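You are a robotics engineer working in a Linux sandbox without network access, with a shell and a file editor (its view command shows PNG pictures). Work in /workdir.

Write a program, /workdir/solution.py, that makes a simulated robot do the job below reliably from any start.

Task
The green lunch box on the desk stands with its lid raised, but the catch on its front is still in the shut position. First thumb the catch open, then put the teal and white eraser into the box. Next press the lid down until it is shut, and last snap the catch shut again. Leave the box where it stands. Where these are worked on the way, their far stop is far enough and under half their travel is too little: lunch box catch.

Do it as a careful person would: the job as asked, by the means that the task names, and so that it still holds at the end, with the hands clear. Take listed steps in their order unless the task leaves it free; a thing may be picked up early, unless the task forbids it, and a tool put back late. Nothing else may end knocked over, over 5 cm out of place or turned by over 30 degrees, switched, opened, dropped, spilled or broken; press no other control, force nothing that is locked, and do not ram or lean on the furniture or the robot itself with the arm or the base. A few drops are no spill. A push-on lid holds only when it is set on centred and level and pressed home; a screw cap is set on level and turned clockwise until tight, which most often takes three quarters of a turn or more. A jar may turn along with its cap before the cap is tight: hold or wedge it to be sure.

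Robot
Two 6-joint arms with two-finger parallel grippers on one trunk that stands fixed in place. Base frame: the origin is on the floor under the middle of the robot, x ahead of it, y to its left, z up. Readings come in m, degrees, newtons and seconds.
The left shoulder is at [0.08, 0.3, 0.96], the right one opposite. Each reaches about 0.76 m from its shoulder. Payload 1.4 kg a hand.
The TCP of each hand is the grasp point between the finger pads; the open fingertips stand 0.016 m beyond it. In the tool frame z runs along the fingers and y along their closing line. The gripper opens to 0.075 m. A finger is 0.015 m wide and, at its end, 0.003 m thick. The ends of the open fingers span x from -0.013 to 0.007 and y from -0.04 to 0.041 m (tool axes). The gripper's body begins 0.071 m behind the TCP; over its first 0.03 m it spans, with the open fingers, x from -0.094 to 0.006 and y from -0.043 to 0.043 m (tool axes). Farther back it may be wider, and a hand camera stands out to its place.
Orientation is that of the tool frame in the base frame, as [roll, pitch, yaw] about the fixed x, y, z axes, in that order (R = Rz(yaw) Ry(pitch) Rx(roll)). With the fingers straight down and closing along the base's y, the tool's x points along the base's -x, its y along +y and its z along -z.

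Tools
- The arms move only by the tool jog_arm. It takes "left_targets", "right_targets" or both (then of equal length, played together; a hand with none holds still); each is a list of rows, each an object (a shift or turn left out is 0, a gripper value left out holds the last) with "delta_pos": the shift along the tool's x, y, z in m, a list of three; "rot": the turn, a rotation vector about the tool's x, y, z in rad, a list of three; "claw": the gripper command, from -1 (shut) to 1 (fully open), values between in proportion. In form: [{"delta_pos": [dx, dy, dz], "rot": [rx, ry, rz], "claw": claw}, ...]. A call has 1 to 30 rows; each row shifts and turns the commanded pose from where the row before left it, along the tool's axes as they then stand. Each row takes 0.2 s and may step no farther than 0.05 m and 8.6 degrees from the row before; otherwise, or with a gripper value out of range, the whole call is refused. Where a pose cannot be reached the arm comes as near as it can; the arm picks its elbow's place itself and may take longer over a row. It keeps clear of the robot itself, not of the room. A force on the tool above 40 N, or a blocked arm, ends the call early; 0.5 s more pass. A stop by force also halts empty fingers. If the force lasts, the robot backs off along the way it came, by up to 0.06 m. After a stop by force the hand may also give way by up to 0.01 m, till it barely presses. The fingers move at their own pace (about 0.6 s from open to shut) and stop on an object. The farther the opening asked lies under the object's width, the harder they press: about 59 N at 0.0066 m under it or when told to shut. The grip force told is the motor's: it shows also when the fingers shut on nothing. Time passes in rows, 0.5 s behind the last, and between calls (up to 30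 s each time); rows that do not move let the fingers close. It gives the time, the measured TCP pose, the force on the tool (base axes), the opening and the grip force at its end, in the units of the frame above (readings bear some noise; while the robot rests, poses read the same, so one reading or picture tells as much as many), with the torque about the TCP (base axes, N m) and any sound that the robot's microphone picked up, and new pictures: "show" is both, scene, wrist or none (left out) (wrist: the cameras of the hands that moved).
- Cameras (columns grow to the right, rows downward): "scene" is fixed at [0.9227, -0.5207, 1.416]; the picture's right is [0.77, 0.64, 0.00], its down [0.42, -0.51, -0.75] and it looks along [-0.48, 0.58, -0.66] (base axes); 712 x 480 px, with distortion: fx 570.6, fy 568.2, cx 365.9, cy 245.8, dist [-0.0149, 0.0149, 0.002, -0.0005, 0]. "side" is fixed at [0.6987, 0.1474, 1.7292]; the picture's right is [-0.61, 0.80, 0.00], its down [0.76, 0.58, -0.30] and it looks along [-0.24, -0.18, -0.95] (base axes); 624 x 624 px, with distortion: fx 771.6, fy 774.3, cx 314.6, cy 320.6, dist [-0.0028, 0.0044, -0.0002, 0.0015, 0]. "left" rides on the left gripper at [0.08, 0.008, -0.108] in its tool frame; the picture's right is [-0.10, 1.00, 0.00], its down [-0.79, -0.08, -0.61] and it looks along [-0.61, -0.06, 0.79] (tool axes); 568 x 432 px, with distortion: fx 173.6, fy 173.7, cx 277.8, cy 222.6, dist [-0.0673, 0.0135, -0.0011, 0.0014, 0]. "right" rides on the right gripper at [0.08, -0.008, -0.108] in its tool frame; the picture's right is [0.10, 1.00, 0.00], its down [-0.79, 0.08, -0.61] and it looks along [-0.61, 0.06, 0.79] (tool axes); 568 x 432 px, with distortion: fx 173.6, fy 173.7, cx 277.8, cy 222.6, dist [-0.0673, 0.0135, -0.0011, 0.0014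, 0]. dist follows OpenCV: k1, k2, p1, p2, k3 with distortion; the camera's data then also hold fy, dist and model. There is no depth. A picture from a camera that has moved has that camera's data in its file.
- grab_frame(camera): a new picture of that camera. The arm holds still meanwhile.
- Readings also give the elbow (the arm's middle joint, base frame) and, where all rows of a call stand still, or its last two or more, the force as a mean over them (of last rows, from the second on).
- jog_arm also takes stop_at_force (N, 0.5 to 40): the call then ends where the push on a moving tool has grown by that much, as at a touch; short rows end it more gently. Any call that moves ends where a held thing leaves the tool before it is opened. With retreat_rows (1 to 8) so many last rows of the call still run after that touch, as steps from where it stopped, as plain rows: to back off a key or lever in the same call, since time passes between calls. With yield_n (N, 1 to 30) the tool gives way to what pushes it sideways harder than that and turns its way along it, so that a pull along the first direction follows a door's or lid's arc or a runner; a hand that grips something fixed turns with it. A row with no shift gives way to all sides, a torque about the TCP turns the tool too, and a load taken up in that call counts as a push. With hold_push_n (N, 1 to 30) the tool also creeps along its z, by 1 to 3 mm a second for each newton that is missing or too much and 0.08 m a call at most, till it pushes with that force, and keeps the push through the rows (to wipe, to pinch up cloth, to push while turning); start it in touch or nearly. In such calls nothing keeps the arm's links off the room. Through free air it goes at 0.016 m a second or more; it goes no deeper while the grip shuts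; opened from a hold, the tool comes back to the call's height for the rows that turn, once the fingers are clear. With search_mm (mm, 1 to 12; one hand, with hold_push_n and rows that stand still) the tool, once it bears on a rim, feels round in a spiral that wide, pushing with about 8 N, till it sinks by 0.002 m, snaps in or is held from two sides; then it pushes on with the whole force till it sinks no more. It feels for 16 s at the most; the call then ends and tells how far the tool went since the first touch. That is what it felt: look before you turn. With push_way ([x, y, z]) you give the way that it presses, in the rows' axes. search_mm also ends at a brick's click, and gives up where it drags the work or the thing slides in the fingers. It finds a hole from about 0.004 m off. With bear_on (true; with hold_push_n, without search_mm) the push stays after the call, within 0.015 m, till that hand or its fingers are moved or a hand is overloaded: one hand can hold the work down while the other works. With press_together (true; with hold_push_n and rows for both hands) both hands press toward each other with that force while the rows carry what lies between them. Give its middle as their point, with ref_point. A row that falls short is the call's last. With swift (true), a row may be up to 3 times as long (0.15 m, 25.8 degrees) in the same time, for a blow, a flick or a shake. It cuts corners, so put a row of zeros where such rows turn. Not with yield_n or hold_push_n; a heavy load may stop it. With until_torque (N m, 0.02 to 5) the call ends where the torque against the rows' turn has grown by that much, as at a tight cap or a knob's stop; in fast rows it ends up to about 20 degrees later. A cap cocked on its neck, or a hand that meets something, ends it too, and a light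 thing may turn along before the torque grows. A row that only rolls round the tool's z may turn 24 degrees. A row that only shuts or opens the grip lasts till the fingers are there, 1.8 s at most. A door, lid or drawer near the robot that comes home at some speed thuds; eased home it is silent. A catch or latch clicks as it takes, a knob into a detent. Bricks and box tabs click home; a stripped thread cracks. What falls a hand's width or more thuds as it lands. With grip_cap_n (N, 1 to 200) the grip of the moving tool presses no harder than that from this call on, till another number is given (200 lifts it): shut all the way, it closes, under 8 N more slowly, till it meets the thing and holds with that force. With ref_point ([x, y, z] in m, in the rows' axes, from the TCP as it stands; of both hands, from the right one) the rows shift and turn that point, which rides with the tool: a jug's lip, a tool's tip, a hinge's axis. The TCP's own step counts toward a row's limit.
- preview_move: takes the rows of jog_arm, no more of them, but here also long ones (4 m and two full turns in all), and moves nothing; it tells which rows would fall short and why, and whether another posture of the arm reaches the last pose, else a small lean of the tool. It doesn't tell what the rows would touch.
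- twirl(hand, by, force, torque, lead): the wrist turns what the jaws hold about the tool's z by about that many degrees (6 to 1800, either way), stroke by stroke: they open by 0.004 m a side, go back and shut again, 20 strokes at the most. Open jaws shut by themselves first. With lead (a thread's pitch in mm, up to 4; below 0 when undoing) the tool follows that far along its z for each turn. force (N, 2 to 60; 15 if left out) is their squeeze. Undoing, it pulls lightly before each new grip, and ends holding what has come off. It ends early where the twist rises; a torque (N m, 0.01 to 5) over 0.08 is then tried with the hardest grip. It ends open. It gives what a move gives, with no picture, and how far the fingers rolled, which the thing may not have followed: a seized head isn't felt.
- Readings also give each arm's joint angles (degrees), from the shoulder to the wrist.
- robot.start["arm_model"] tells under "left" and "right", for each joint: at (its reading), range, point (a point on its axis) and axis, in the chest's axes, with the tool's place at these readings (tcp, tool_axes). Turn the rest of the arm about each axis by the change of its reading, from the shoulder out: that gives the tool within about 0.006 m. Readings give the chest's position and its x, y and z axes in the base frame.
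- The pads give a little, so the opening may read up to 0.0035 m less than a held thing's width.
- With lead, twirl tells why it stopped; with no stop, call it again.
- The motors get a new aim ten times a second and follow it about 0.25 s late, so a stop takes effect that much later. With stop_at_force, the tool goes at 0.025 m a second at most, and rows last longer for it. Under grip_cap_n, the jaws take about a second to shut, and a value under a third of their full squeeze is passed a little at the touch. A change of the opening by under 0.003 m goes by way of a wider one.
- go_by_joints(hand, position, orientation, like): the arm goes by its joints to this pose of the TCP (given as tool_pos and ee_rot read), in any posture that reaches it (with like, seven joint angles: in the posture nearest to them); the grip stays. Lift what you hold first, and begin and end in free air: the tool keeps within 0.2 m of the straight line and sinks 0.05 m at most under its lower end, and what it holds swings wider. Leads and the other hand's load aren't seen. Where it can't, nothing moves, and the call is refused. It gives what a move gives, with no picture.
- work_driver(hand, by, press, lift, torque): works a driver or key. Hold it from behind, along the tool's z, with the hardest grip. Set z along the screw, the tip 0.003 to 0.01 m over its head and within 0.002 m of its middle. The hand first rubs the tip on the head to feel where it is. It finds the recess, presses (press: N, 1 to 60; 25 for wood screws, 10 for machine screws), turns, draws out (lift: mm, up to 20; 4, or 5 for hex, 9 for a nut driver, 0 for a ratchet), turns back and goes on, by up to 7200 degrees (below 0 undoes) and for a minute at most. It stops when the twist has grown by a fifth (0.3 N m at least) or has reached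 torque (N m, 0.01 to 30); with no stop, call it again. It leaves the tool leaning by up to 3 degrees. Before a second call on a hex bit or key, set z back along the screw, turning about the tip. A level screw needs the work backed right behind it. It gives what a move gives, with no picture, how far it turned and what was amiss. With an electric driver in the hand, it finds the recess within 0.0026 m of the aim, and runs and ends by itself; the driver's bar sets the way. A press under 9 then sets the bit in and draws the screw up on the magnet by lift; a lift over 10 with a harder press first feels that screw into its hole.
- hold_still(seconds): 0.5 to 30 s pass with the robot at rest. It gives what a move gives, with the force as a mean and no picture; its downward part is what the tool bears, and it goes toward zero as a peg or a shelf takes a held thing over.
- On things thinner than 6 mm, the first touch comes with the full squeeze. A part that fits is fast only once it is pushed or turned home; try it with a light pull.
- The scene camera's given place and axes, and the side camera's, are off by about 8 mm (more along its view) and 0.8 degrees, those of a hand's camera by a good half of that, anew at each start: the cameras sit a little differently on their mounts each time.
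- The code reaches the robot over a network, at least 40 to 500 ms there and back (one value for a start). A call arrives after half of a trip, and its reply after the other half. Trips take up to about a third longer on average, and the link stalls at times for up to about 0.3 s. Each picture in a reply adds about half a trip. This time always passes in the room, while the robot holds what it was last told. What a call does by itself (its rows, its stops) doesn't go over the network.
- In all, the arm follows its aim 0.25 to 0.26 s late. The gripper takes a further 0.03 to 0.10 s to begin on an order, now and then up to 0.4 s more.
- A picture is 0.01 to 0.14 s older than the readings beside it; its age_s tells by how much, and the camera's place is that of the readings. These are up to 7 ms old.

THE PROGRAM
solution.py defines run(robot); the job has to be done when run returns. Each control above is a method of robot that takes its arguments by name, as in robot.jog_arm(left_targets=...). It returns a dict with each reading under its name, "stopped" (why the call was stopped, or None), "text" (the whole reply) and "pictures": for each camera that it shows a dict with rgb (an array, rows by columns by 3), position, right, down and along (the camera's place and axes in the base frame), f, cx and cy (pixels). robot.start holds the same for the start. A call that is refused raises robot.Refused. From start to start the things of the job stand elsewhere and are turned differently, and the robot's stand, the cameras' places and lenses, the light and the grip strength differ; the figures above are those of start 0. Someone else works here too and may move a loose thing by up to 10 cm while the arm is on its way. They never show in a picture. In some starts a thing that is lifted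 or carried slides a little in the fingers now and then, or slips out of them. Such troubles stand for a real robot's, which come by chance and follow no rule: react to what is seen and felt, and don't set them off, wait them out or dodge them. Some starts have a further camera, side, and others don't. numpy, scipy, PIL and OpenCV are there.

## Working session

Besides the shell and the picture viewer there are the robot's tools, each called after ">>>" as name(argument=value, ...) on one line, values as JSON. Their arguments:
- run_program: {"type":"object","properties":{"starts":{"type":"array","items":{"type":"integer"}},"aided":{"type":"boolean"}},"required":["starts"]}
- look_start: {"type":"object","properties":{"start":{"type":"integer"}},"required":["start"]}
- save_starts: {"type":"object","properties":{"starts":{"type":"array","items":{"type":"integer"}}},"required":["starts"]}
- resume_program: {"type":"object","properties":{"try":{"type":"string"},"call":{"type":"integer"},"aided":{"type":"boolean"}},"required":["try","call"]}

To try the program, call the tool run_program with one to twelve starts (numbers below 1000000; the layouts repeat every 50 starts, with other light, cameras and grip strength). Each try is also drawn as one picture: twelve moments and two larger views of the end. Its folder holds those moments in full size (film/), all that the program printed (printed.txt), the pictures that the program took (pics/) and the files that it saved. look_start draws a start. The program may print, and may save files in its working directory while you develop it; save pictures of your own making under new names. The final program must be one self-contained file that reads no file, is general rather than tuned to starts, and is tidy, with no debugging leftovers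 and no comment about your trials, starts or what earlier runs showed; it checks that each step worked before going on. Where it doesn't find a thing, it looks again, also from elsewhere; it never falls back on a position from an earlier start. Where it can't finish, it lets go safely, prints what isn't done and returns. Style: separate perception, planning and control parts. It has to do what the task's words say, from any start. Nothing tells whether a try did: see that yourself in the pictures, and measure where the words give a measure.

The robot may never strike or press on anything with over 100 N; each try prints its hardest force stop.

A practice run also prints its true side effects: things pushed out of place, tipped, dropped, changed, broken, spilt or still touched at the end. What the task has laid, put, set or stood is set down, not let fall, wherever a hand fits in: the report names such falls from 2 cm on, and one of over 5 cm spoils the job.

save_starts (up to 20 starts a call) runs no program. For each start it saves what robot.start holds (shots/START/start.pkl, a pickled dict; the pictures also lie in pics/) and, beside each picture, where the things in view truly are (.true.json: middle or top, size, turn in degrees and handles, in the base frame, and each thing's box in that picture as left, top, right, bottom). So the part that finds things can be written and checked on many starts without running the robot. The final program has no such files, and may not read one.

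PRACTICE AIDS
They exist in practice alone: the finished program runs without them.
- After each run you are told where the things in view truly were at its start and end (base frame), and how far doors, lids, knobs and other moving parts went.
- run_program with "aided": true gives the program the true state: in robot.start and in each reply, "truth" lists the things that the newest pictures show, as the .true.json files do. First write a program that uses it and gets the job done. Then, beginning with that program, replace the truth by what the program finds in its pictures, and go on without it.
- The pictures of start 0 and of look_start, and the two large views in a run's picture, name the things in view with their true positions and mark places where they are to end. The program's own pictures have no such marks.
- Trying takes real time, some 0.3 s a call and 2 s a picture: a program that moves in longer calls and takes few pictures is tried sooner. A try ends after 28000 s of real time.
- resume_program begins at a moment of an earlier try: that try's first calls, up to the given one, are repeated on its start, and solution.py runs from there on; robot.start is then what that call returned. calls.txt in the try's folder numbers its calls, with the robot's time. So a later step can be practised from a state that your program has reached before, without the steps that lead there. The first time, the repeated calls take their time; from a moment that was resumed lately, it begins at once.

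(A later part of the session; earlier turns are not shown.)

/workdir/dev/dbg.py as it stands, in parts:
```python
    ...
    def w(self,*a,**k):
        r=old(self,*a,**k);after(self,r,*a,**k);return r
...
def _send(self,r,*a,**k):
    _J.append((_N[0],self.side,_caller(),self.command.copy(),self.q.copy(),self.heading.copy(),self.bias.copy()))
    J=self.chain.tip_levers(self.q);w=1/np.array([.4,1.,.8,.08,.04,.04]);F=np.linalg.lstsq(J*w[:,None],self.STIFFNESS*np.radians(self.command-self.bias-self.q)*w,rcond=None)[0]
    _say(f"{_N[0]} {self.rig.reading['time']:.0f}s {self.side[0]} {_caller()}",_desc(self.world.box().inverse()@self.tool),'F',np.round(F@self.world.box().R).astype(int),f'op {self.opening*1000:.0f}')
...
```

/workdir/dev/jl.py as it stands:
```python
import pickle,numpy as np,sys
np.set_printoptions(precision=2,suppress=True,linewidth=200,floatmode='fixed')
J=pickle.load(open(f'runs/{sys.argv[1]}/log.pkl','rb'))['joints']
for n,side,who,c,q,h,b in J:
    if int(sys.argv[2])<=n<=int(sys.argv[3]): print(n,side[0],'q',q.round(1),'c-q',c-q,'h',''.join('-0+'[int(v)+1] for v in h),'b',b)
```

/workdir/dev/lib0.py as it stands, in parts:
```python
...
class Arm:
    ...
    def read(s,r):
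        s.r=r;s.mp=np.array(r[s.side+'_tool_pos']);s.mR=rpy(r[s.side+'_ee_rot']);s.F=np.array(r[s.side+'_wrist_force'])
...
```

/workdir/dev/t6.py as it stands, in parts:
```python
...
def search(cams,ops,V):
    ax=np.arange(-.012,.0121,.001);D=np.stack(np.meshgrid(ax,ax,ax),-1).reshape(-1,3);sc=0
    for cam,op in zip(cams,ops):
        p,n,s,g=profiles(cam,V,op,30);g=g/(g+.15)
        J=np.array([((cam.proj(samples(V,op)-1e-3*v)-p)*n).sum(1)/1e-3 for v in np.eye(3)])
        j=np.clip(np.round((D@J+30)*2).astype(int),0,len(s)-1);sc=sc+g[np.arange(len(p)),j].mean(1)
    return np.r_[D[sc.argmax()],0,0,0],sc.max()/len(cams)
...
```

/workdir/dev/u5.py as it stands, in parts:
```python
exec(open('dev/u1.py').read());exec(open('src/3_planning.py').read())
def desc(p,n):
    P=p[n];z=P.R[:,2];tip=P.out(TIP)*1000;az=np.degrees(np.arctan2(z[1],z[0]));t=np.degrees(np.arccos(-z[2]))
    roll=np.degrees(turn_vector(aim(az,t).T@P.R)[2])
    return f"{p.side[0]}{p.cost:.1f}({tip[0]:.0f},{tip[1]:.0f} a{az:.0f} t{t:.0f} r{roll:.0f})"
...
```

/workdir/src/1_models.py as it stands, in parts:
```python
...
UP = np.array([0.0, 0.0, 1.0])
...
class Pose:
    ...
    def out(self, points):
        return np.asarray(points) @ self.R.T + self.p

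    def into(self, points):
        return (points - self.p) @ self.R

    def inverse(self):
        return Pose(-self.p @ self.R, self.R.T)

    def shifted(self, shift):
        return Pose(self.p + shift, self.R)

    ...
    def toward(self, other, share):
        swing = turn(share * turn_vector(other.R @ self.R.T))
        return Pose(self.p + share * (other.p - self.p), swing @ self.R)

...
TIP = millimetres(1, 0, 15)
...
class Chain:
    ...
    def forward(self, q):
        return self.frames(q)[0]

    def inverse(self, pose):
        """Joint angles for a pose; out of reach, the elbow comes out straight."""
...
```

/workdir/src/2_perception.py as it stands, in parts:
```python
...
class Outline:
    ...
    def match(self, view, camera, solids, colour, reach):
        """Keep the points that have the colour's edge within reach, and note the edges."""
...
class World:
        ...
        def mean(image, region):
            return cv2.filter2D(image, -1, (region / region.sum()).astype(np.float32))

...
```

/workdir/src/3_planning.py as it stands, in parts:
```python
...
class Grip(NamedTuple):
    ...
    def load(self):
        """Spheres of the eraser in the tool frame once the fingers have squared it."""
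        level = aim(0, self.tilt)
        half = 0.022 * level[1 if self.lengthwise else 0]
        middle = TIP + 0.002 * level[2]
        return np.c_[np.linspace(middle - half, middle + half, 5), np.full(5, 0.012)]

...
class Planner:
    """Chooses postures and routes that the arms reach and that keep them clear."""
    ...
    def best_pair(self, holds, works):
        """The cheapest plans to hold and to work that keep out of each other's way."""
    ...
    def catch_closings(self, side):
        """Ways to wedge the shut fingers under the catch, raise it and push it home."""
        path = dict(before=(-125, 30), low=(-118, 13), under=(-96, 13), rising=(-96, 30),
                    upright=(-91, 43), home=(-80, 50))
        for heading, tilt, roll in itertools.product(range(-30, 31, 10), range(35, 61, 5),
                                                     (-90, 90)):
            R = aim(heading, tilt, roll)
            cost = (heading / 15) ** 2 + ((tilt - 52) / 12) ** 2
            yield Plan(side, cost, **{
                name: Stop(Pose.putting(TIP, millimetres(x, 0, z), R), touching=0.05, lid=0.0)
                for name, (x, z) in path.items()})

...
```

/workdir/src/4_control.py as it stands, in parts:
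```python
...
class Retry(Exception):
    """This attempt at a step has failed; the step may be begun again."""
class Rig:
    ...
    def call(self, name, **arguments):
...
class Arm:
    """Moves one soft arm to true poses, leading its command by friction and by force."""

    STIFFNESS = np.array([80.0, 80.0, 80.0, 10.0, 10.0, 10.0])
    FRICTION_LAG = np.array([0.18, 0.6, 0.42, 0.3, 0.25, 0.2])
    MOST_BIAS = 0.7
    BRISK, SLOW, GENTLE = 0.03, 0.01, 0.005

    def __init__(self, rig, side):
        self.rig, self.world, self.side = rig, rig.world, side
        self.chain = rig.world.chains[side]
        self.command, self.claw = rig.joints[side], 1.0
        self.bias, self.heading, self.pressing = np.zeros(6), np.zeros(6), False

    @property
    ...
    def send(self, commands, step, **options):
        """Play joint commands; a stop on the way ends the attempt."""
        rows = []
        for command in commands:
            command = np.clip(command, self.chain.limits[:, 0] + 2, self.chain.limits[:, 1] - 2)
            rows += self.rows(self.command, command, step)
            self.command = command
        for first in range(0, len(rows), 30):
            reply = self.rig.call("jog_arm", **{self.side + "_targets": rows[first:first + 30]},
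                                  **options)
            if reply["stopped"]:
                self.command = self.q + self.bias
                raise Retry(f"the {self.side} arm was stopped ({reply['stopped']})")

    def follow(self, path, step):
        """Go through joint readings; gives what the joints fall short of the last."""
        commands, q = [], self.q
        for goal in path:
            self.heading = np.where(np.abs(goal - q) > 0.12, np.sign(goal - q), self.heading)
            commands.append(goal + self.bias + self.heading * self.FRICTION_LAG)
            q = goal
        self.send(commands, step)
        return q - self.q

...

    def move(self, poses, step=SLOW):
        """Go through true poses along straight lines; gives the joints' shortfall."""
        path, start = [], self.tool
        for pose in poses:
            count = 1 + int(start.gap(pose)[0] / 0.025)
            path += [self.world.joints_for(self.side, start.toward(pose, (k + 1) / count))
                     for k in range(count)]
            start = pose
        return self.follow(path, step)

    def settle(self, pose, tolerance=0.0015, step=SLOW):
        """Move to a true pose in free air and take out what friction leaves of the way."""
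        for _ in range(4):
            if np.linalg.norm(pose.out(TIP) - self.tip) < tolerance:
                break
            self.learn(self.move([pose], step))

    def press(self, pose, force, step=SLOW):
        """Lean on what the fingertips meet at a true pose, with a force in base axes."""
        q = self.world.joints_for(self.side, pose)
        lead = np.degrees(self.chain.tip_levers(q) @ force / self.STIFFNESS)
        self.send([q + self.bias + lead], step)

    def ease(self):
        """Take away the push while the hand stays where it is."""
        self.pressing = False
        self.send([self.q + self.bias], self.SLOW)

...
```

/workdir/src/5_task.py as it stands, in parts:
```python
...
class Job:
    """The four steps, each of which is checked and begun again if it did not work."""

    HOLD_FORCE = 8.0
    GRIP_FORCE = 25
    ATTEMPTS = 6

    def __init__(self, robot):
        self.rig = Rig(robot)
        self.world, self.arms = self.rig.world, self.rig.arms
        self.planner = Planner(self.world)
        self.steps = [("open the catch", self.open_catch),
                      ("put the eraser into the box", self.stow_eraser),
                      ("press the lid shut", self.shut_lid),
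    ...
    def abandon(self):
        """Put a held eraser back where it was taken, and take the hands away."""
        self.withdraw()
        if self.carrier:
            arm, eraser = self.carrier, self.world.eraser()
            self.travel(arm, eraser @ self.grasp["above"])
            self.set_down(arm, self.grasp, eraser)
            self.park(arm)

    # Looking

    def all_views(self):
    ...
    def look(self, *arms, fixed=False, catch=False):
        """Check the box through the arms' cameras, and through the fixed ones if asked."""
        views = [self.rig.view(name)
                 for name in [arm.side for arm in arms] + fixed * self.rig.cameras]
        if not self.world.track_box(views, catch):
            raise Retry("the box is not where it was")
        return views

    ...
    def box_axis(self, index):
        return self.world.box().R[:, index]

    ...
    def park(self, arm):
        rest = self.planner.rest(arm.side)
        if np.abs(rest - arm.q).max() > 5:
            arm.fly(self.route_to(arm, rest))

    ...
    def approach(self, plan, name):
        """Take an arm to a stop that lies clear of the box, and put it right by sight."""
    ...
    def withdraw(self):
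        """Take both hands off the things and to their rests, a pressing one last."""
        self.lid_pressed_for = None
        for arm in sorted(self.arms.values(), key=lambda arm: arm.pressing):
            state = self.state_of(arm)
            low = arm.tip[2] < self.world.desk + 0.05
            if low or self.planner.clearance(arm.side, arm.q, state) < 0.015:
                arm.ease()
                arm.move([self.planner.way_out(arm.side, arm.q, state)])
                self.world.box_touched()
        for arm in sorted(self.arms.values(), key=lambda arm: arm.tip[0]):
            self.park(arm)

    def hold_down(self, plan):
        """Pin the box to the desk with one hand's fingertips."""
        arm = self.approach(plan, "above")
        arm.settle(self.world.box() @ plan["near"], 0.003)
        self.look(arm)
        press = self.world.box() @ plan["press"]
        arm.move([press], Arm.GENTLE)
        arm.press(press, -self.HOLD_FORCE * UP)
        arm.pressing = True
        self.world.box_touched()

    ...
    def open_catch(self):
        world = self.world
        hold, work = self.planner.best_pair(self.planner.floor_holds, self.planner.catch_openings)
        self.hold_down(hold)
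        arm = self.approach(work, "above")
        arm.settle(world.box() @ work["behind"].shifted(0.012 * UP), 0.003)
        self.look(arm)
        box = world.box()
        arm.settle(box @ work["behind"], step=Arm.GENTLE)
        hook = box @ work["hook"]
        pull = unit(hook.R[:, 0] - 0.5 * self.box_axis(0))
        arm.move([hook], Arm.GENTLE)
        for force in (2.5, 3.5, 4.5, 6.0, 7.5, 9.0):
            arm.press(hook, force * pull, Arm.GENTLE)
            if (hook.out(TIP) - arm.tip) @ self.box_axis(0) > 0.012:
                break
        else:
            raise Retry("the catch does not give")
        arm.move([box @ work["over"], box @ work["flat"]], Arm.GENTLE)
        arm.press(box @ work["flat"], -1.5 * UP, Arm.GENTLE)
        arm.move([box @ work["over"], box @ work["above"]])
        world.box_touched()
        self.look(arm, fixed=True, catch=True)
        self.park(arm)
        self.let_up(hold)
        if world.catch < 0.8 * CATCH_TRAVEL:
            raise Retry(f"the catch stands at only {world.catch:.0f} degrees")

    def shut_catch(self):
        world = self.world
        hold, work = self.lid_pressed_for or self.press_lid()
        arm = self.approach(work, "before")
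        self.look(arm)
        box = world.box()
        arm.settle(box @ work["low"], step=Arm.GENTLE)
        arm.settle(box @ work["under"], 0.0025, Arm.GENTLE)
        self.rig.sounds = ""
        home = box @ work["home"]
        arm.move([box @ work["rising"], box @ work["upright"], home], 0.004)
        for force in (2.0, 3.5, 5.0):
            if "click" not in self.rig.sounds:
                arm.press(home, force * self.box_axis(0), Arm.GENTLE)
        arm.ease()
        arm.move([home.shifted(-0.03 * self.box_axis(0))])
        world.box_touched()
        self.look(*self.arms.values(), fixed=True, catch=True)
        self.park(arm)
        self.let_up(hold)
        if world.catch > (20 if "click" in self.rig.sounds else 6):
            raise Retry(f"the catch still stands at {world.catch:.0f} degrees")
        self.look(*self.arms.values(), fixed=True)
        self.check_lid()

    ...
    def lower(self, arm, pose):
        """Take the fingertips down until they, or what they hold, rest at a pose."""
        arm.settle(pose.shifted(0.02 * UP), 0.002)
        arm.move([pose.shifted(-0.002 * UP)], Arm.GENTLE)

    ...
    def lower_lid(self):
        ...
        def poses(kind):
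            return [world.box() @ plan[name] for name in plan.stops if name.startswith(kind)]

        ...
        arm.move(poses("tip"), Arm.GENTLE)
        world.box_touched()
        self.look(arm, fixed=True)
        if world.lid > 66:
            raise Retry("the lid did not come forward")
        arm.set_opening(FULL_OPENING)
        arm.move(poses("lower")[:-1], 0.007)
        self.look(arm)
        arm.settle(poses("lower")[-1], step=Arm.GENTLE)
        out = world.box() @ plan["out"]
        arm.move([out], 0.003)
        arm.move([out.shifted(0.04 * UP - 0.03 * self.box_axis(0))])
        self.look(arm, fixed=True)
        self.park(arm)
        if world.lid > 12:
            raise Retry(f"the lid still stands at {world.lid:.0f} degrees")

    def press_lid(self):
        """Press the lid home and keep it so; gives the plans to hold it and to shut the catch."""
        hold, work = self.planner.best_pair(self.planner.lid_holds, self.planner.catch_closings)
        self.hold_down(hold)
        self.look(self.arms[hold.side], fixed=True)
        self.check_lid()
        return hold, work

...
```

>>> run_program(starts=[26,11], aided=true)

```text
start 26: the program ran to its end; ended at 71 s after 77 calls; force stops 0; side effects: none; picture: runs/012_start26/film.png
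truly, at the start (base frame, m): lunch box catch middle [0.478, -0.211, 0.807], turned to 0.0 degrees (shut 0.0, open 80.0); eraser middle [0.609, 0.038, 0.766], turned 37.0 degrees; lunch box middle [0.556, -0.214, 0.781], turned -92.0 degrees; lunch box lid middle [0.63, -0.217, 0.881], turned to 75.0 degrees (shut 0.0, open 105.0); rear wheel middle [0.693, 0.363, 0.766], turned to 0.0 degrees (shut 0.0, open 360.0); toy car middle [0.7, 0.343, 0.773], turned -70.0 degrees; coin middle [0.7, 0.25, 0.761], turned -90.0 degrees; front wheel middle [0.707, 0.323, 0.766], turned to 0.0 degrees (shut 0.0, open 360.0); tumbler middle [0.73, -0.27, 0.806], turned -90.0 degrees; sponge middle [0.72, -0.51, 0.778]; coin middle [0.78, 0.25, 0.761], turned -90.0 degrees; coin middle [0.79, 0.195, 0.761], turned -90.0 degrees; letter block middle [0.81, 0.303, 0.777], turned -102.0 degrees; water bottle middle [0.83, -0.37, 0.866], turned -90.0 degrees; notebook middle [0.775, -0.097, 0.766], turned -86.0 degrees; lid middle [0.83, -0.37, 0.97], turned -90.0 degrees
truly, at the end (base frame, m): lunch box catch middle [0.478, -0.211, 0.807], turned to 0.0 degrees (shut 0.0, open 80.0); eraser middle [0.609, 0.038, 0.766], turned 37.0 degrees; lunch box middle [0.556, -0.214, 0.781], turned -92.0 degrees; lunch box lid middle [0.63, -0.217, 0.881], turned to 75.0 degrees (shut 0.0, open 105.0); pencil middle [0.76, 0.043, 0.764], turned -8.0 degrees; notebook middle [0.775, -0.097, 0.766], turned -86.0 degrees; tumbler middle [0.73, -0.27, 0.806], turned -90.0 degrees; coin middle [0.7, 0.25, 0.761], turned -90.0 degrees; coin middle [0.79, 0.195, 0.761], turned -90.0 degrees; sponge middle [0.72, -0.51, 0.778]
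truly, parts that move: lunch box catch turns from 0 (shut) to 80 (open) degrees: 0 at the start, 0 to 0 on the way, 0 at the end; lunch box lid turns from 0 (shut) to 105 (open) degrees: 75 at the start, 75 to 75 on the way, 75 at the end; rear wheel turns from 0 (shut) to 360 (open) degrees: 0 at the start, 0 to 0 on the way, 0 at the end; front wheel turns from 0 (shut) to 360 (open) degrees: 0 at the start, 0 to 0 on the way, 0 at the end
the left arm was stopped (stopped in row 8 (left hand): the force on the tool changed by as much as was asked; the commanded pose now lies on the row's line, as far along as the tool got) [0.45197627 0.1168856  0.77807928]
time: 57.7
left_tool_pos: [0.4283, -0.0492, 0.8734]
left_ee_rot: [124.5, 0.6, 74.9]
left_wrist_force: [0.0, -0.2, 1.4]
left_ft_torque: [0.07, 0.01, -0.01]
left_opening: 0.0
left_finger_force: 35.9
lef

start 11: the program ran to its end; ended at 85 s after 77 calls; force stops 0; side effects: none; picture: runs/012_start11/film.png
truly, at the start (base frame, m): lunch box catch middle [0.493, -0.216, 0.807], turned to 0.0 degrees (shut 0.0, open 80.0); eraser middle [0.567, 0.143, 0.766], turned -171.0 degrees; lunch box middle [0.571, -0.215, 0.781], turned -90.0 degrees; lunch box lid middle [0.645, -0.214, 0.881], turned to 75.0 degrees (shut 0.0, open 105.0); rear wheel middle [0.743, 0.317, 0.766], turned to 0.0 degrees (shut 0.0, open 360.0); toy car middle [0.75, 0.297, 0.773], turned -70.0 degrees; front wheel middle [0.757, 0.277, 0.766], turned to 0.0 degrees (shut 0.0, open 360.0); coin middle [0.75, 0.2, 0.761], turned -90.0 degrees; tumbler middle [0.78, -0.32, 0.806], turned -90.0 degrees
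truly, at the end (base frame, m): lunch box catch middle [0.493, -0.216, 0.807], turned to 0.0 degrees (shut 0.0, open 80.0); eraser middle [0.567, 0.143, 0.766], turned -171.0 degrees; lunch box middle [0.571, -0.215, 0.781], turned -90.0 degrees; lunch box lid middle [0.645, -0.214, 0.881], turned to 75.0 degrees (shut 0.0, open 105.0); pencil middle [0.81, -0.003, 0.764], turned -8.0 degrees; coin middle [0.75, 0.2, 0.761], turned -90.0 degrees; notebook middle [0.825, -0.143, 0.766], turned -86.0 degrees
truly, parts that move: lunch box catch turns from 0 (shut) to 80 (open) degrees: 0 at the start, 0 to 0 on the way, 0 at the end; lunch box lid turns from 0 (shut) to 105 (open) degrees: 75 at the start, 75 to 75 on the way, 75 at the end; rear wheel turns from 0 (shut) to 360 (open) degrees: 0 at the start, 0 to 0 on the way, 0 at the end; front wheel turns from 0 (shut) to 360 (open) degrees: 0 at the start, 0 to 0 on the way, 0 at the end
the left arm was stopped (stopped in row 13 (left hand): the force on the tool changed by as much as was asked; the commanded pose now lies on the row's line, as far along as the tool got) [0.45490745 0.117045   0.75331933]
time: 68.4
left_tool_pos: [0.4259, -0.0474, 0.87]
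left_ee_rot: [125.3, -0.1, 74.9]
left_wrist_force: [-1.2, 2.1, 1.5]
left_ft_torque: [0.02, 0.04, 0.01]
left_opening: 0.0
left_finger_force: 39.1
left_
```

```bash
cd /workdir && cat > dev/u15.py <<'E'
import pickle,numpy as np,sys
np.set_printoptions(precision=2,suppress=True,linewidth=220,floatmode='fixed')
for f in ('012_start26','012_start11'):
    L=pickle.load(open(f'runs/{f}/x.pkl','rb'));print(f,L[0][2].round(0))
    for tag in('x','z','xs','xg'):
        R=[l for l in L if l[0]==tag];c=np.array([l[1] for l in R]);q=np.array([l[2] for l in R])
        for k in ((1,2,3) if tag in 'xz' else ()): print(tag,k,'step %.1f'%(c[1,k]-c[0,k]),' '.join('%+.0f'%v for v in 10*(c-q)[:,k]))
        print(tag,'mean',(c-q)[1:].mean(0),'amp',np.abs(c-q-(c-q)[1:].mean(0)).max(0))
    print([ (l[0],l[1]-l[2]) for l in L if l[0]=='gbj'], (L[5][3][[0,1,3,4,5,6]]-L[5][2]),(L[9][3][[0,1,3,4,5,6]]-L[9][2]))
E
python3 dev/u15.py
```

```text
012_start26 [ 57.00  34.00 108.00  -9.00 123.00 -62.00]
x 1 step 0.4 +9 +7 +8 +6 +6 +3 -2 -6 -7 -8 -8 -8 -7 -4 +1 +5 +9
x 2 step -0.7 -3 -3 -4 -2 -3 +4 +2 +3 +2 +3 +3 +3 +3 -3 -12 -9 -8
x 3 step 0.0 -5 -3 -2 -0 +1 -1 -1 -4 -6 -7 -6 -6 -7 -1 +4 +3 +4
x mean [ 0.06 -0.04 -0.14 -0.20  0.18  0.07] amp [0.33 0.97 1.02 0.60 0.49 0.47]
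z 1 step -0.7 +9 +3 -3 -8 -6 +0 +5 +10 +9 +8 +8 +8 +9 +2 -5 -8 -8
z 2 step -0.2 -8 -9 -10 -7 -7 -5 -3 -1 -6 -3 -3 -2 -4 -6 -8 -9 -9
z 3 step 0.9 +4 +8 +10 +8 +8 +2 +1 +0 +5 +3 +3 +2 +3 +9 +10 +11 +10
z mean [-0.15  0.14 -0.57  0.58 -0.25 -0.11] amp [0.06 0.97 0.47 0.54 0.06 0.08]
xs mean [ 0.24 -0.24  0.08 -0.16  0.63  0.38] amp [0.32 0.95 0.58 0.50 0.51 0.48]
xg mean [-0.04 -0.24 -0.16  0.37  0.00  0.13] amp [0.35 0.95 0.66 0.65 0.42 0.62]
[('gbj', array([-0.01,  0.59, -0.06,  0.23,  0.13, -0.02]))] [-0.02  0.02  0.10 -0.10 -0.07 -0.02] [-0.02  0.03  0.04 -0.16 -0.05  0.03]
012_start11 [ 58.00  34.00 109.00 -10.00 123.00 -63.00]
x 1 step 0.4 +8 +7 +7 +7 +7 +3 -0 -5 -8 -7 -6 -9 -9 -6 -2 +2 +6
x 2 step -0.7 -7 -5 -7 -6 -6 +2 +2 +2 +2 +1 -0 +3 +2 -4 -5 -7 -8
x 3 step 0.0 -1 -2 +0 +1 +1 -2 -0 +1 -0 +1 +1 +1 +2 +3 -1 -0 +1
x mean [-0.04 -0.07 -0.22  0.04 -0.02  0.09] amp [0.34 0.91 0.61 0.25 0.51 0.38]
z 1 step -0.7 +6 -1 -6 -8 -8 -2 +4 +8 +8 +6 +6 +6 +6 -1 -8 -9 -10
z 2 step -0.2 -7 -8 -6 -8 -6 -4 -1 +2 +3 +3 +3 +3 +3 +2 -1 -3 -5
z 3 step 0.9 +0 +6 +5 +8 +5 -2 -5 -4 -5 -4 -3 -3 -4 +5 +7 +9 +7
z mean [-0.18 -0.05 -0.13  0.13 -0.40 -0.18] amp [0.13 0.93 0.65 0.78 0.19 0.15]
xs mean [ 0.05 -0.40  0.48 -0.76  0.51  0.18] amp [0.34 0.84 0.85 0.74 0.61 0.63]
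xg mean [ 0.03 -0.13  0.11 -0.55  0.10 -0.11] amp [0.32 0.89 0.78 0.15 0.47 0.41]
[('gbj', array([-0.15,  0.46, -0.12, -0.72,  0.05, -0.16]))] [-0.00 -0.01  0.01 -0.02  0.05 -0.04] [ 0.01  0.04  0.01 -0.02 -0.06 -0.10]
```

```bash
cd /workdir && cat > dev/ed.py <<'E'
def edit(p,pairs):
    s=open('/workdir/src/'+p).read()
    for a,b in pairs:
        assert s.count(a)==1,(p,s.count(a),a)
        s=s.replace(a,b)
    open('/workdir/src/'+p,'w').write(s)
def between(p,a,b,new):
    s=open('/workdir/src/'+p).read();assert s.count(a)==1,(a,s.count(a));i=s.index(a);j=s.index(b,i) if b else len(s)
    open('/workdir/src/'+p,'w').write(s[:i]+new+s[j:])
E
python3 - <<'E'
import sys;sys.path.insert(0,'/workdir/dev')
from ed import *
edit('4_control.py',[('''    FRICTION_LAG = np.array([0.18, 0.6, 0.42, 0.3, 0.25, 0.2])
    MOST_BIAS = 0.7
''','''    FRICTION_LAG = np.array([0.18, 0.62, 0.4, 0.33, 0.28, 0.22])
    MOST_BIAS = 0.7
'''),('''        self.bias, self.heading, self.pressing = np.zeros(6), np.zeros(6), False
''','''        self.bias, self.lag, self.heading = np.zeros(6), self.FRICTION_LAG, np.zeros(6)
        self.pressing = self.adrift = False
'''),('''                self.command = self.q + self.bias
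                raise Retry(f"the {self.side} arm was stopped ({reply['stopped']})")
''','''                self.command, self.adrift = self.q, True
                raise Retry(reply["stopped"])
''')])
between('4_control.py','    def follow(self','    def move(self','''    def reseat(self):
        """After a stop the commanded pose is unsure; in free air, set it anew."""
        if self.adrift:
            pose = self.chain.forward(self.q)
            angles = Rotation.from_matrix(pose.R).as_euler("xyz", degrees=True)
            self.rig.call("go_by_joints", hand=self.side, position=pose.p.tolist(),
                          orientation=angles.tolist(),
                          like=list(self.rig.reading[self.side + "_joint angles"]))
            self.command, self.bias, self.adrift = self.chain.inverse(pose), np.zeros(6), False

    def follow(self, path, step):
        """Go through joint readings; gives what the joints fall short of the last.

        Each leg first takes up the friction, so that all joints set off together.
        """
        commands, q, lead = [], self.q, None
        for goal in path:
            heading = np.sign(goal - q) * (np.abs(goal - q) > 0.08)
            if lead is None or np.any(heading != self.heading):
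                self.heading, lead = heading, self.bias + heading * self.lag
                commands.append(q + lead)
            commands.append(goal + lead)
            q = goal
        self.send(commands, step)
        return q - self.q

    def learn(self, shortfall, share=1.0):
        """Lead later commands by what a move in free air fell short."""
        shortfall = share * np.clip(shortfall, -1, 1)
        self.bias = np.clip(self.bias + 0.7 * shortfall, -self.MOST_BIAS, self.MOST_BIAS)
        self.lag = np.clip(self.lag + 0.3 * shortfall * self.heading,
                           0.3 * self.FRICTION_LAG, 1.6 * self.FRICTION_LAG)

    def fly(self, path):
        """Go briskly through free air."""
        self.bias = self.bias / 2
        self.learn(self.follow(path, self.BRISK), 0.5)

''')
edit('3_planning.py',[('''        path = dict(before=(-125, 30), low=(-118, 13), under=(-96, 13), rising=(-96, 30),
                    upright=(-91, 43), home=(-80, 50))''','''        path = dict(before=(-130, 26), low=(-118, 11), under=(-95, 11), rising=(-96, 30),
                    upright=(-91, 43), home=(-80, 50))''')])
edit('5_task.py',[('''    HOLD_FORCE = 8.0
    GRIP_FORCE = 25
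''','''    FLOOR_FORCE, LID_FORCE, GRIP_FORCE = 8, 12, 25
'''),('''            self.park(arm)

    def hold_down(self, plan):''','''            self.park(arm)
            arm.reseat()

    def hold_down(self, plan, force):'''),('-self.HOLD_FORCE * UP','-force * UP'),
('''        self.hold_down(hold)
        arm = self.approach(work, "above")''','''        self.hold_down(hold, self.FLOOR_FORCE)
        arm = self.approach(work, "above")'''),
('''        self.hold_down(hold)
        self.look(''','''        self.hold_down(hold, self.LID_FORCE)
        self.look('''),
('''        arm.settle(poses("lower")[-1], step=Arm.GENTLE)
''','''        arm.move(poses("lower")[-1:], Arm.GENTLE)
'''),('''pose.shifted(-0.002 * UP)], Arm.GENTLE)''','''pose.shifted(-0.006 * UP)], Arm.GENTLE)''')])
between('5_task.py','    def shut_catch(self','        arm.ease()\n        arm.move([home','''    def reach_under_catch(self, arm, work):
        """Slide the fingertips under the open catch without meeting its lip."""
        box = self.world.box()
        for dip in (0.0, 0.004, 0.007):
            low, under = (box @ work[name].shifted(-dip * UP) for name in ("low", "under"))
            arm.settle(low, 0.003, Arm.GENTLE)
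            arm.learn(arm.move([low.toward(under, 0.4)], Arm.GENTLE))
            arm.move([under], Arm.GENTLE)
            short, _, high = box.into(arm.tip) - work["under"].out(TIP)
            if short > -0.005 and high < 0.008:
                return
        raise Retry("the fingers do not get under the catch")

    def shut_catch(self):
        world = self.world
        hold, work = self.lid_pressed_for or self.press_lid()
        arm = self.approach(work, "before")
        self.look(arm)
        self.reach_under_catch(arm, work)
        self.rig.sounds = ""
        box = world.box()
        home = box @ work["home"]
        arm.learn(arm.move([box @ work["rising"], box @ work["upright"]], 0.004))
        arm.move([home], 0.004)
        for force in (2.0, 3.5, 5.0):
            beyond, _, high = (arm.tip - home.out(TIP)) @ box.R
            if "click" in self.rig.sounds or beyond > 0.005 or high < -0.01:
                break
            arm.press(home, force * self.box_axis(0), Arm.GENTLE)
''')
E
sh dev/build.sh dev/dbg.py; sed -i 's/self.heading.copy(),self.bias.copy()))/self.heading.copy(),self.bias.copy(),self.lag.copy()))/' dev/dbg.py; sed -i "s/for n,side,who,c,q,h,b in J/for n,side,who,c,q,h,b,lag in J/; s/,'b',b)/,'b',b,'lag',lag[1:4])/" dev/jl.py; sh dev/build.sh dev/dbg.py; cat > dev/u16.py <<'E'
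exec(open('dev/u5.py').read().split('for s in eval')[0])
for s in eval(sys.argv[1]):
    st,T,x=load(s);w,V=world(st);w.x[:4]=x;P=Planner(w);w.x[4:6]=0,80
    try: h,k=P.best_pair(P.lid_holds,P.catch_closings);print(s,desc(h,'press'),desc(k,'home'),end=' | ')
    except GiveUp: print(s,'NONE')
E
python3 dev/u16.py "[0,10,11,21,26,17,24,28,2,27]"
```

```text
0 l1.7(-35,30 a-43 t50 r0) r0.1(-80,0 a0 t55 r90) | 10 r0.5(-15,-30 a10 t20 r-45) l1.8(-80,0 a-20 t55 r90) | 11 r0.5(-15,-30 a6 t20 r-45) l2.5(-80,0 a-20 t55 r90) | 21 r0.5(-15,-30 a8 t20 r-45) l1.8(-80,0 a-20 t55 r90) | 26 r0.5(-15,-30 a9 t20 r-45) l1.8(-80,0 a-20 t55 r90) | 17 r0.5(-15,-30 a19 t20 r-45) l0.2(-80,0 a0 t55 r90) | 24 r0.5(-15,-30 a30 t20 r-45) l0.1(-80,0 a0 t55 r90) | 28 r0.5(-15,-30 a10 t20 r-45) l1.8(-80,0 a-20 t50 r90) | 2 r0.5(-15,-30 a12 t20 r-45) l0.1(-80,0 a0 t55 r90) | 27 r0.8(-15,-30 a45 t20 r0) l0.1(-80,0 a0 t55 r90) | 
```

>>> run_program(starts=[26,11,10,21,24,27], aided=true)

```text
start 26: the program ran to its end; ended at 215 s after 119 calls; force stops 0; side effects: none; picture: runs/013_start26/film.png
truly, at the start (base frame, m): lunch box catch middle [0.478, -0.211, 0.807], turned to 0.0 degrees (shut 0.0, open 80.0); eraser middle [0.609, 0.038, 0.766], turned 37.0 degrees; lunch box middle [0.556, -0.214, 0.781], turned -92.0 degrees; lunch box lid middle [0.63, -0.217, 0.881], turned to 75.0 degrees (shut 0.0, open 105.0); rear wheel middle [0.693, 0.363, 0.766], turned to 0.0 degrees (shut 0.0, open 360.0); toy car middle [0.7, 0.343, 0.773], turned -70.0 degrees; coin middle [0.7, 0.25, 0.761], turned -90.0 degrees; front wheel middle [0.707, 0.323, 0.766], turned to 0.0 degrees (shut 0.0, open 360.0); tumbler middle [0.73, -0.27, 0.806], turned -90.0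 degrees; sponge middle [0.72, -0.51, 0.778]; coin middle [0.78, 0.25, 0.761], turned -90.0 degrees; coin middle [0.79, 0.195, 0.761], turned -90.0 degrees; letter block middle [0.81, 0.303, 0.777], turned -102.0 degrees; water bottle middle [0.83, -0.37, 0.866], turned -90.0 degrees; notebook middle [0.775, -0.097, 0.766], turned -86.0 degrees; lid middle [0.83, -0.37, 0.97], turned -90.0 degrees
truly, at the end (base frame, m): lunch box catch middle [0.478, -0.213, 0.807], turned to 0.0 degrees (shut 0.0, open 80.0); eraser middle [0.55, -0.219, 0.77], turned 11.0 degrees; lunch box middle [0.556, -0.216, 0.781], turned -92.0 degrees; lunch box lid middle [0.554, -0.215, 0.827], turned to -0.0 degrees (shut 0.0, open 105.0); rear wheel middle [0.693, 0.363, 0.766], turned to 0.0 degrees (shut 0.0, open 360.0); toy car middle [0.7, 0.343, 0.773], turned -70.0 degrees; front wheel middle [0.707, 0.323, 0.766], turned to 0.0 degrees (shut 0.0, open 360.0); coin middle [0.7, 0.25, 0.761], turned -90.0 degrees; tumbler middle [0.73, -0.27, 0.806], turned -90.0 degrees; sponge middle [0.72, -0.51, 0.778]
truly, parts that move: lunch box catch turns from 0 (shut) to 80 (open) degrees: 0 at the start, 0 to 80 on the way, 0 at the end; lunch box lid turns from 0 (shut) to 105 (open) degrees: 75 at the start, -0 to 105 on the way, -0 at the end; rear wheel turns from 0 (shut) to 360 (open) degrees: 0 at the start, 0 to 0 on the way, 0 at the end; front wheel turns from 0 (shut) to 360 (open) degrees: 0 at the start, 0 to 0 on the way, 0 at the end; desk fan vanes turns from 0 (shut) to 180 (open) degrees: 0 at the start, 0 to 0 on the way, 0 at the end
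Done: the eraser is in the lunch box, and lid and catch are shut.
sounds ['82click', '107click'] calls 119 real 449

start 11: the program ran to its end; ended at 243 s after 128 calls; force stops 0; side effects: none; picture: runs/013_start11/film.png
truly, at the start (base frame, m): lunch box catch middle [0.493, -0.216, 0.807], turned to 0.0 degrees (shut 0.0, open 80.0); eraser middle [0.567, 0.143, 0.766], turned -171.0 degrees; lunch box middle [0.571, -0.215, 0.781], turned -90.0 degrees; lunch box lid middle [0.645, -0.214, 0.881], turned to 75.0 degrees (shut 0.0, open 105.0); rear wheel middle [0.743, 0.317, 0.766], turned to 0.0 degrees (shut 0.0, open 360.0); toy car middle [0.75, 0.297, 0.773], turned -70.0 degrees; front wheel middle [0.757, 0.277, 0.766], turned to 0.0 degrees (shut 0.0, open 360.0); coin middle [0.75, 0.2, 0.761], turned -90.0 degrees; tumbler middle [0.78, -0.32, 0.806], turned -90.0 degrees
truly, at the end (base frame, m): lunch box catch middle [0.493, -0.216, 0.807], turned to 0.0 degrees (shut 0.0, open 80.0); eraser middle [0.572, -0.216, 0.77], turned -170.0 degrees; lunch box middle [0.571, -0.215, 0.781], turned -90.0 degrees; lunch box lid middle [0.568, -0.215, 0.827], turned to -0.0 degrees (shut 0.0, open 105.0)
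truly, parts that move: lunch box catch turns from 0 (shut) to 80 (open) degrees: 0 at the start, 0 to 80 on the way, 0 at the end; lunch box lid turns from 0 (shut) to 105 (open) degrees: 75 at the start, -0 to 105 on the way, -0 at the end; rear wheel turns from 0 (shut) to 360 (open) degrees: 0 at the start, 0 to 0 on the way, 0 at the end; front wheel turns from 0 (shut) to 360 (open) degrees: 0 at the start, 0 to 0 on the way, 0 at the end
Done: the eraser is in the lunch box, and lid and catch are shut.
sounds ['89click', '116click'] calls 128 real 495

start 10: the program ran to its end; ended at 257 s after 122 calls; force stops 0; side effects: none; picture: runs/013_start10/film.png
truly, at the start (base frame, m): lunch box catch middle [0.522, -0.179, 0.807], turned to 0.0 degrees (shut 0.0, open 80.0); eraser middle [0.49, -0.01, 0.766], turned -97.0 degrees; lunch box middle [0.6, -0.179, 0.781], turned -90.0 degrees; lunch box lid middle [0.674, -0.179, 0.881], turned to 75.0 degrees (shut 0.0, open 105.0); rear wheel middle [0.743, 0.331, 0.766], turned to 0.0 degrees (shut 0.0, open 360.0); toy car middle [0.75, 0.311, 0.773], turned -70.0 degrees; front wheel middle [0.757, 0.291, 0.766], turned to 0.0 degrees (shut 0.0, open 360.0); coin middle [0.75, 0.2, 0.761], turned -90.0 degrees; tumbler middle [0.78, -0.32, 0.806], turned -90.0 degrees
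truly, at the end (base frame, m): lunch box catch middle [0.52, -0.179, 0.807], turned to 0.0 degrees (shut 0.0, open 80.0); eraser middle [0.594, -0.181, 0.77], turned -167.0 degrees; lunch box middle [0.598, -0.179, 0.781], turned -90.0 degrees; lunch box lid middle [0.596, -0.179, 0.827], turned to -0.0 degrees (shut 0.0, open 105.0); rear wheel middle [0.743, 0.331, 0.766], turned to 0.0 degrees (shut 0.0, open 360.0); toy car middle [0.75, 0.311, 0.773], turned -70.0 degrees
truly, parts that move: lunch box catch turns from 0 (shut) to 80 (open) degrees: 0 at the start, 0 to 80 on the way, 0 at the end; lunch box lid turns from 0 (shut) to 105 (open) degrees: 75 at the start, -0 to 105 on the way, -0 at the end; rear wheel turns from 0 (shut) to 360 (open) degrees: 0 at the start, 0 to 0 on the way, 0 at the end; front wheel turns from 0 (shut) to 360 (open) degrees: 0 at the start, 0 to 0 on the way, 0 at the end; right hutch drawer slides from 0 (shut) to 150 (open) mm: 0 at the start, 0 to 0 on the way, 0 at the end
Done: the eraser is in the lunch box, and lid and catch are shut.
sounds ['85click', '110click'] calls 122 real 476

start 21: the program ran to its end; ended at 264 s after 125 calls; force stops 0; side effects: none; picture: runs/013_start21/film.png
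truly, at the start (base frame, m): lunch box catch middle [0.501, -0.191, 0.807], turned to 0.0 degrees (shut 0.0, open 80.0); eraser middle [0.444, 0.042, 0.766], turned -118.0 degrees; lunch box middle [0.579, -0.189, 0.781], turned -89.0 degrees; lunch box lid middle [0.653, -0.187, 0.881], turned to 75.0 degrees (shut 0.0, open 105.0); coin middle [0.7, 0.2, 0.761], turned -90.0 degrees; tumbler middle [0.73, -0.32, 0.806], turned -90.0 degrees; rear wheel middle [0.743, 0.36, 0.766], turned to 0.0 degrees (shut 0.0, open 360.0); toy car middle [0.75, 0.34, 0.773], turned -70.0 degrees; front wheel middle [0.757, 0.32, 0.766], turned to 0.0 degrees (shut 0.0, open 360.0); coin middle [0.78, 0.2, 0.761], turned -90.0 degrees; sponge middle [0.72, -0.56, 0.778]; coin middle [0.79, 0.145, 0.761], turned -90.0 degrees
truly, at the end (base frame, m): lunch box catch middle [0.501, -0.19, 0.807], turned to 0.0 degrees (shut 0.0, open 80.0); eraser middle [0.573, -0.19, 0.77], turned -168.0 degrees; lunch box middle [0.579, -0.188, 0.781], turned -89.0 degrees; lunch box lid middle [0.577, -0.188, 0.827], turned to -0.0 degrees (shut 0.0, open 105.0); tumbler middle [0.73, -0.32, 0.806], turned -90.0 degrees; coin middle [0.7, 0.2, 0.761], turned -90.0 degrees; rear wheel middle [0.743, 0.36, 0.766], turned to 0.0 degrees (shut 0.0, open 360.0); toy car middle [0.75, 0.34, 0.773], turned -70.0 degrees
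truly, parts that move: lunch box catch turns from 0 (shut) to 80 (open) degrees: 0 at the start, 0 to 80 on the way, 0 at the end; lunch box lid turns from 0 (shut) to 105 (open) degrees: 75 at the start, -0 to 105 on the way, -0 at the end; rear wheel turns from 0 (shut) to 360 (open) degrees: 0 at the start, 0 to 0 on the way, 0 at the end; front wheel turns from 0 (shut) to 360 (open) degrees: 0 at the start, 0 to 0 on the way, 0 at the end; right hutch drawer slides from 0 (shut) to 150 (open) mm: 0 at the start, 0 to 0 on the way, 0 at the end; radio volume knob turns from 0 (shut) to 270 (open) degrees: 0 at the start, 0 to 0 on the way, 0 at the end; radio tuning knob turns from 0 (shut) to 270 (open) degrees: 0 at the start, 0 to 0 on the way, 0 at the end
Done: the eraser is in the lunch box, and lid and catch are shut.
sounds ['85click', '112click'] calls 125 real 500

start 24: the program ran to its end; ended at 227 s after 122 calls; force stops 0; side effects: none; picture: runs/013_start24/film.png
truly, at the start (base frame, m): lunch box catch middle [0.382, -0.131, 0.807], turned to 0.0 degrees (shut 0.0, open 80.0); eraser middle [0.526, 0.101, 0.766], turned -46.0 degrees; lunch box middle [0.459, -0.146, 0.781], turned -101.0 degrees; lunch box lid middle [0.531, -0.16, 0.881], turned to 75.0 degrees (shut 0.0, open 105.0); toy car middle [0.657, 0.39, 0.773], turned -70.0 degrees; rear wheel middle [0.65, 0.41, 0.766], turned to 0.0 degrees (shut 0.0, open 360.0); front wheel middle [0.664, 0.37, 0.766], turned to 0.0 degrees (shut 0.0, open 360.0); coin middle [0.7, 0.25, 0.761], turned -90.0 degrees; letter block middle [0.767, 0.35, 0.777], turned -102.0 degrees; pencil middle [0.717, 0.09, 0.764], turned -8.0 degrees; coin middle [0.78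, 0.25, 0.761], turned -90.0 degrees; coin middle [0.79, 0.195, 0.761], turned -90.0 degrees; tumbler middle [0.73, -0.27, 0.806], turned -90.0 degrees; baseball cap middle [0.749, 0.537, 0.811], turned -65.0 degrees
truly, at the end (base frame, m): lunch box catch middle [0.376, -0.13, 0.807], turned to 0.0 degrees (shut 0.0, open 80.0); eraser middle [0.454, -0.124, 0.77], turned -47.0 degrees; lunch box middle [0.453, -0.145, 0.781], turned -101.0 degrees; lunch box lid middle [0.45, -0.145, 0.827], turned to -0.0 degrees (shut 0.0, open 105.0); tumbler middle [0.73, -0.27, 0.806], turned -90.0 degrees; sponge middle [0.72, -0.51, 0.778]
truly, parts that move: lunch box catch turns from 0 (shut) to 80 (open) degrees: 0 at the start, 0 to 80 on the way, 0 at the end; lunch box lid turns from 0 (shut) to 105 (open) degrees: 75 at the start, -0 to 105 on the way, -0 at the end; rear wheel turns from 0 (shut) to 360 (open) degrees: 0 at the start, 0 to 0 on the way, 0 at the end; front wheel turns from 0 (shut) to 360 (open) degrees: 0 at the start, 0 to 0 on the way, 0 at the end
Done: the eraser is in the lunch box, and lid and catch are shut.
sounds ['84click', '110click'] calls 122 real 459

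start 27: the program ran to its end; ended at 244 s after 121 calls; force stops 0; side effects: none; picture: runs/013_start27/film.png
truly, at the start (base frame, m): lunch box catch middle [0.49, -0.128, 0.807], turned to 0.0 degrees (shut 0.0, open 80.0); eraser middle [0.665, 0.042, 0.766], turned -109.0 degrees; lunch box middle [0.566, -0.148, 0.781], turned -105.0 degrees; lunch box lid middle [0.637, -0.167, 0.881], turned to 75.0 degrees (shut 0.0, open 105.0); rear wheel middle [0.743, 0.386, 0.766], turned to 0.0 degrees (shut 0.0, open 360.0); toy car middle [0.75, 0.366, 0.773], turned -70.0 degrees; coin middle [0.75, 0.25, 0.761], turned -90.0 degrees; front wheel middle [0.757, 0.346, 0.766], turned to 0.0 degrees (shut 0.0, open 360.0); tumbler middle [0.78, -0.27, 0.806], turned -90.0 degrees; sponge middle [0.77, -0.51, 0.778]
truly, at the end (base frame, m): lunch box catch middle [0.491, -0.128, 0.807], turned to 0.0 degrees (shut 0.0, open 80.0); eraser middle [0.566, -0.128, 0.77], turned -120.0 degrees; lunch box middle [0.566, -0.148, 0.781], turned -105.0 degrees; lunch box lid middle [0.564, -0.148, 0.827], turned to -0.0 degrees (shut 0.0, open 105.0); toy car middle [0.75, 0.366, 0.773], turned -70.0 degrees
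truly, parts that move: lunch box catch turns from 0 (shut) to 80 (open) degrees: 0 at the start, 0 to 80 on the way, 0 at the end; lunch box lid turns from 0 (shut) to 105 (open) degrees: 75 at the start, -0 to 105 on the way, -0 at the end; rear wheel turns from 0 (shut) to 360 (open) degrees: 0 at the start, 0 to 0 on the way, 0 at the end; front wheel turns from 0 (shut) to 360 (open) degrees: 0 at the start, 0 to 0 on the way, 0 at the end
Done: the eraser is in the lunch box, and lid and catch are shut.
sounds ['83click', '109click'] calls 121 real 464
```

```bash
cd /workdir && cat > dev/scan.py <<'E'
import re,sys
for f in sys.argv[1:]:
    L=open(f'/workdir/runs/{f}/trace.txt').read().split('\n');o=[];last=None;lastbox=None
    for l in L:
        m=re.match(r'(\d+) \d+s (\w) (\S+) (\(.*\)) F \[(.*)\]',l)
        if m:
            F=[int(v) for v in m[5].split()];who=m[3]
            if max(map(abs,F))>=5 and not who.endswith(('hold_down','park')): o.append(f"{m[1]}{m[2]} {who.split('.')[-1]}{m[4].split(' a')[0]}) F{F}")
        if 'BOX' in l:
            n=l.split()[0]
            if 'False' in l: o.append(f'{n} BOXFAIL '+' '.join(l.split()[3:5]))
            else:
                for c,h in re.findall(r' (le|ri|sc|si)(\d+)(?= )',l):
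                    if int(h)<=6: o.append(f'{n} {c}{h}')
                J=[max(abs(int(v)) for v in j.split()) for j in re.findall(r'\[([-\d ]+ [-\d ]+)\]',l)]
                if J and max(J)>=8 and int(n)>8: o.append(f'{n} jump{max(J)}')
            m=re.search(r'L([-\d.]+) C(\d+) \| (\d+),(-?\d+),(-?\d+) tilt (\S+) L([-\d.]+) C([-\d.]+)',l)
            if m:
                if abs(float(m[1])-float(m[7]))>2: o.append(f'{n} lid{m[1]}/{m[7]}')
                if float(m[6])>0: o.append(f'{n} TILT{m[6]}')
                b=(int(m[3]),int(m[4]),int(m[5]))
                if lastbox and max(abs(a-c) for a,c in zip(b,lastbox))>=3: o.append(f'{n} moved{tuple(a-c for a,c in zip(b,lastbox))}')
                lastbox=b
                c=(m[2],round(float(m[8])))
                if c!=last and abs(int(c[0])-c[1])>2: o.append(f'{n} catch{c[0]}/{c[1]}')
                last=c
        if 'ERASER' in l and ('False' in l or re.search(r' (le|ri)[0-6]/',l)): o.append(' '.join(l.split()[:5]))
        if '>>>' in l and 'Done' not in l: o.append(l)
    print(f,'; '.join(o))
E
python3 dev/scan.py 013_start{26,11,10,21,24,27}; for s in 26 11 10 21 24 27; do grep -E " (oc|sc|sc.reach_under_catch) " runs/013_start$s/trace.txt | sed 's/ a-*[0-9]* t.*) F/)/; s/ op.*//; s/ [0-9]*s . / /; s/sc.reach_under_catch/u/; s/  */ /g; s/\[ /[/' | cut -d' ' -f2- | tr '\n' ' '; echo; done
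```

```text
013_start26 20 jump10; 44 BOXFAIL ri0/0 [0; 46 BOXFAIL ri0/0 [0; 58r lower(5,-1,7) F[3, 1, -5]; 74 ri6
013_start11 20 jump10; 45 BOXFAIL ri0/0 [0; 47 BOXFAIL ri0/0 [0; 51 BOXFAIL ri0/0 [0; 65r lower(5,1,11) F[4, 0, -5]
013_start10 
013_start21 21 jump13; 47 lid40.5/105.0; 49 BOXFAIL ri2/12 [0; 49 lid40.6/105.0; 53r lower(-123,237,6) F[1, 1, -5]; 63r lower(3,-0,9) F[2, 1, -5]; 86r lower_lid(-94,-0,124) F[-5, 0, 4]
013_start24 24 lid72.8/75.3; 34 catch77/80; 87 moved(-6, 1, 0)
013_start27 32 catch75/80
oc (-51,-5,71) [1 -1 -1] oc (-52,-4,57) [1 -1 0] oc (-52,-4,57) [0 0 0] oc (-51,-4,60) [0 0 0] oc (-56,-4,56) [-1 0 2] oc (-59,-5,53) [-2 1 -1] oc (-62,-6,52) [-2 1 -2] oc (-78,-2,40) [0 -1 -2] oc (-91,-1,35) [1 0 -1] oc (-92,-2,35) [0 0 -2] oc (-57,-5,103) [0 0 -1] u (-118,2,11) [1 -1 -1] u (-108,-2,12) [1 0 -1] u (-99,-0,11) [1 0 -1] sc (-94,-1,39) [1 0 0] sc (-82,2,47) [1 0 -1] sc (-83,3,45) [0 0 0] sc (-110,1,49) [-1 0 1] 
oc (-52,-8,74) [2 -2 -2] oc (-51,-9,67) [1 0 -1] oc (-53,-4,51) [-1 1 1] oc (-53,-5,58) [1 -1 0] oc (-52,-7,61) [0 0 1] oc (-57,-6,53) [-1 0 1] oc (-60,-6,51) [-3 1 -1] oc (-70,-4,45) [-1 0 -2] oc (-77,-1,39) [0 0 -3] oc (-91,1,34) [0 0 -1] oc (-91,1,33) [-1 1 -1] oc (-59,-4,96) [-1 0 0] u (-118,-3,11) [1 0 -1] u (-119,2,5) [0 0 0] u (-118,1,10) [0 0 0] u (-108,-0,17) [1 0 -1] u (-96,1,9) [0 0 -1] sc (-93,0,38) [1 0 0] sc (-83,1,47) [1 0 -1] sc (-83,1,47) [0 0 0] sc (-110,1,52) [-2 1 1] 
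oc (-51,-5,73) [1 0 -1] oc (-53,-4,56) [1 -1 -1] oc (-51,-4,58) [1 -1 -1] oc (-50,-6,62) [1 -1 0] oc (-49,-6,63) [0 0 0] oc (-57,-3,54) [-2 1 2] oc (-61,-2,53) [-2 1 -1] oc (-62,-3,52) [-3 1 -2] oc (-63,-3,52) [-3 1 -2] oc (-84,0,30) [-1 1 -2] oc (-92,1,35) [1 0 -1] oc (-92,1,35) [-1 0 -1] oc (-58,-4,103) [-1 1 0] u (-117,0,11) [1 -1 -1] u (-109,0,10) [1 0 -1] u (-97,-2,10) [2 0 -1] sc (-92,-1,41) [1 -1 0] sc (-82,1,47) [1 0 -1] sc (-83,2,47) [0 0 0] sc (-108,1,51) [-2 1 2] 
oc (-50,-5,71) [1 0 -1] oc (-52,-4,58) [2 -1 -2] oc (-51,-4,59) [1 -1 0] oc (-49,-6,63) [-1 0 1] oc (-54,-3,52) [0 0 0] oc (-55,-4,56) [-1 1 2] oc (-63,-4,55) [0 -1 -2] oc (-64,-4,54) [-1 0 -2] oc (-64,-5,54) [-1 0 -3] oc (-86,-1,34) [1 -1 -4] oc (-90,-3,41) [1 -1 -1] oc (-92,-1,35) [0 0 -1] oc (-58,-5,108) [1 -1 -2] u (-119,-1,11) [1 -1 -1] u (-109,1,11) [1 0 -1] u (-97,-1,10) [2 -1 -1] sc (-94,0,34) [1 -1 0] sc (-83,2,47) [1 0 0] sc (-83,1,46) [0 0 0] sc (-108,-1,55) [-1 0 1] 
oc (-49,-0,70) [0 0 -1] oc (-51,1,57) [2 0 -2] oc (-58,-2,52) [0 0 2] oc (-60,-1,51) [-2 0 -1] oc (-62,-1,50) [-3 0 -1] oc (-77,-7,43) [0 0 -2] oc (-90,1,33) [1 0 -2] oc (-90,1,33) [-1 0 -2] oc (-59,-2,97) [-1 0 1] u (-118,-0,12) [1 0 -1] u (-107,-3,12) [1 0 -1] u (-95,3,9) [1 0 -1] sc (-93,3,38) [0 0 -1] sc (-82,2,48) [1 0 0] sc (-83,2,47) [0 0 0] sc (-110,2,50) [-1 0 2] 
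oc (-52,0,69) [1 0 -2] oc (-52,-0,56) [1 0 -2] oc (-59,-1,50) [0 0 2] oc (-60,-1,48) [-3 0 0] oc (-74,-3,44) [0 0 -2] oc (-90,0,33) [1 0 -2] oc (-90,0,33) [0 0 -1] oc (-60,-1,94) [0 0 0] u (-118,0,11) [2 0 -1] u (-109,0,11) [1 0 -1] u (-95,0,11) [1 0 -1] sc (-92,1,38) [0 0 0] sc (-81,-0,49) [2 0 -1] sc (-81,-1,50) [0 0 0] sc (-109,-0,52) [-2 0 1] 
```

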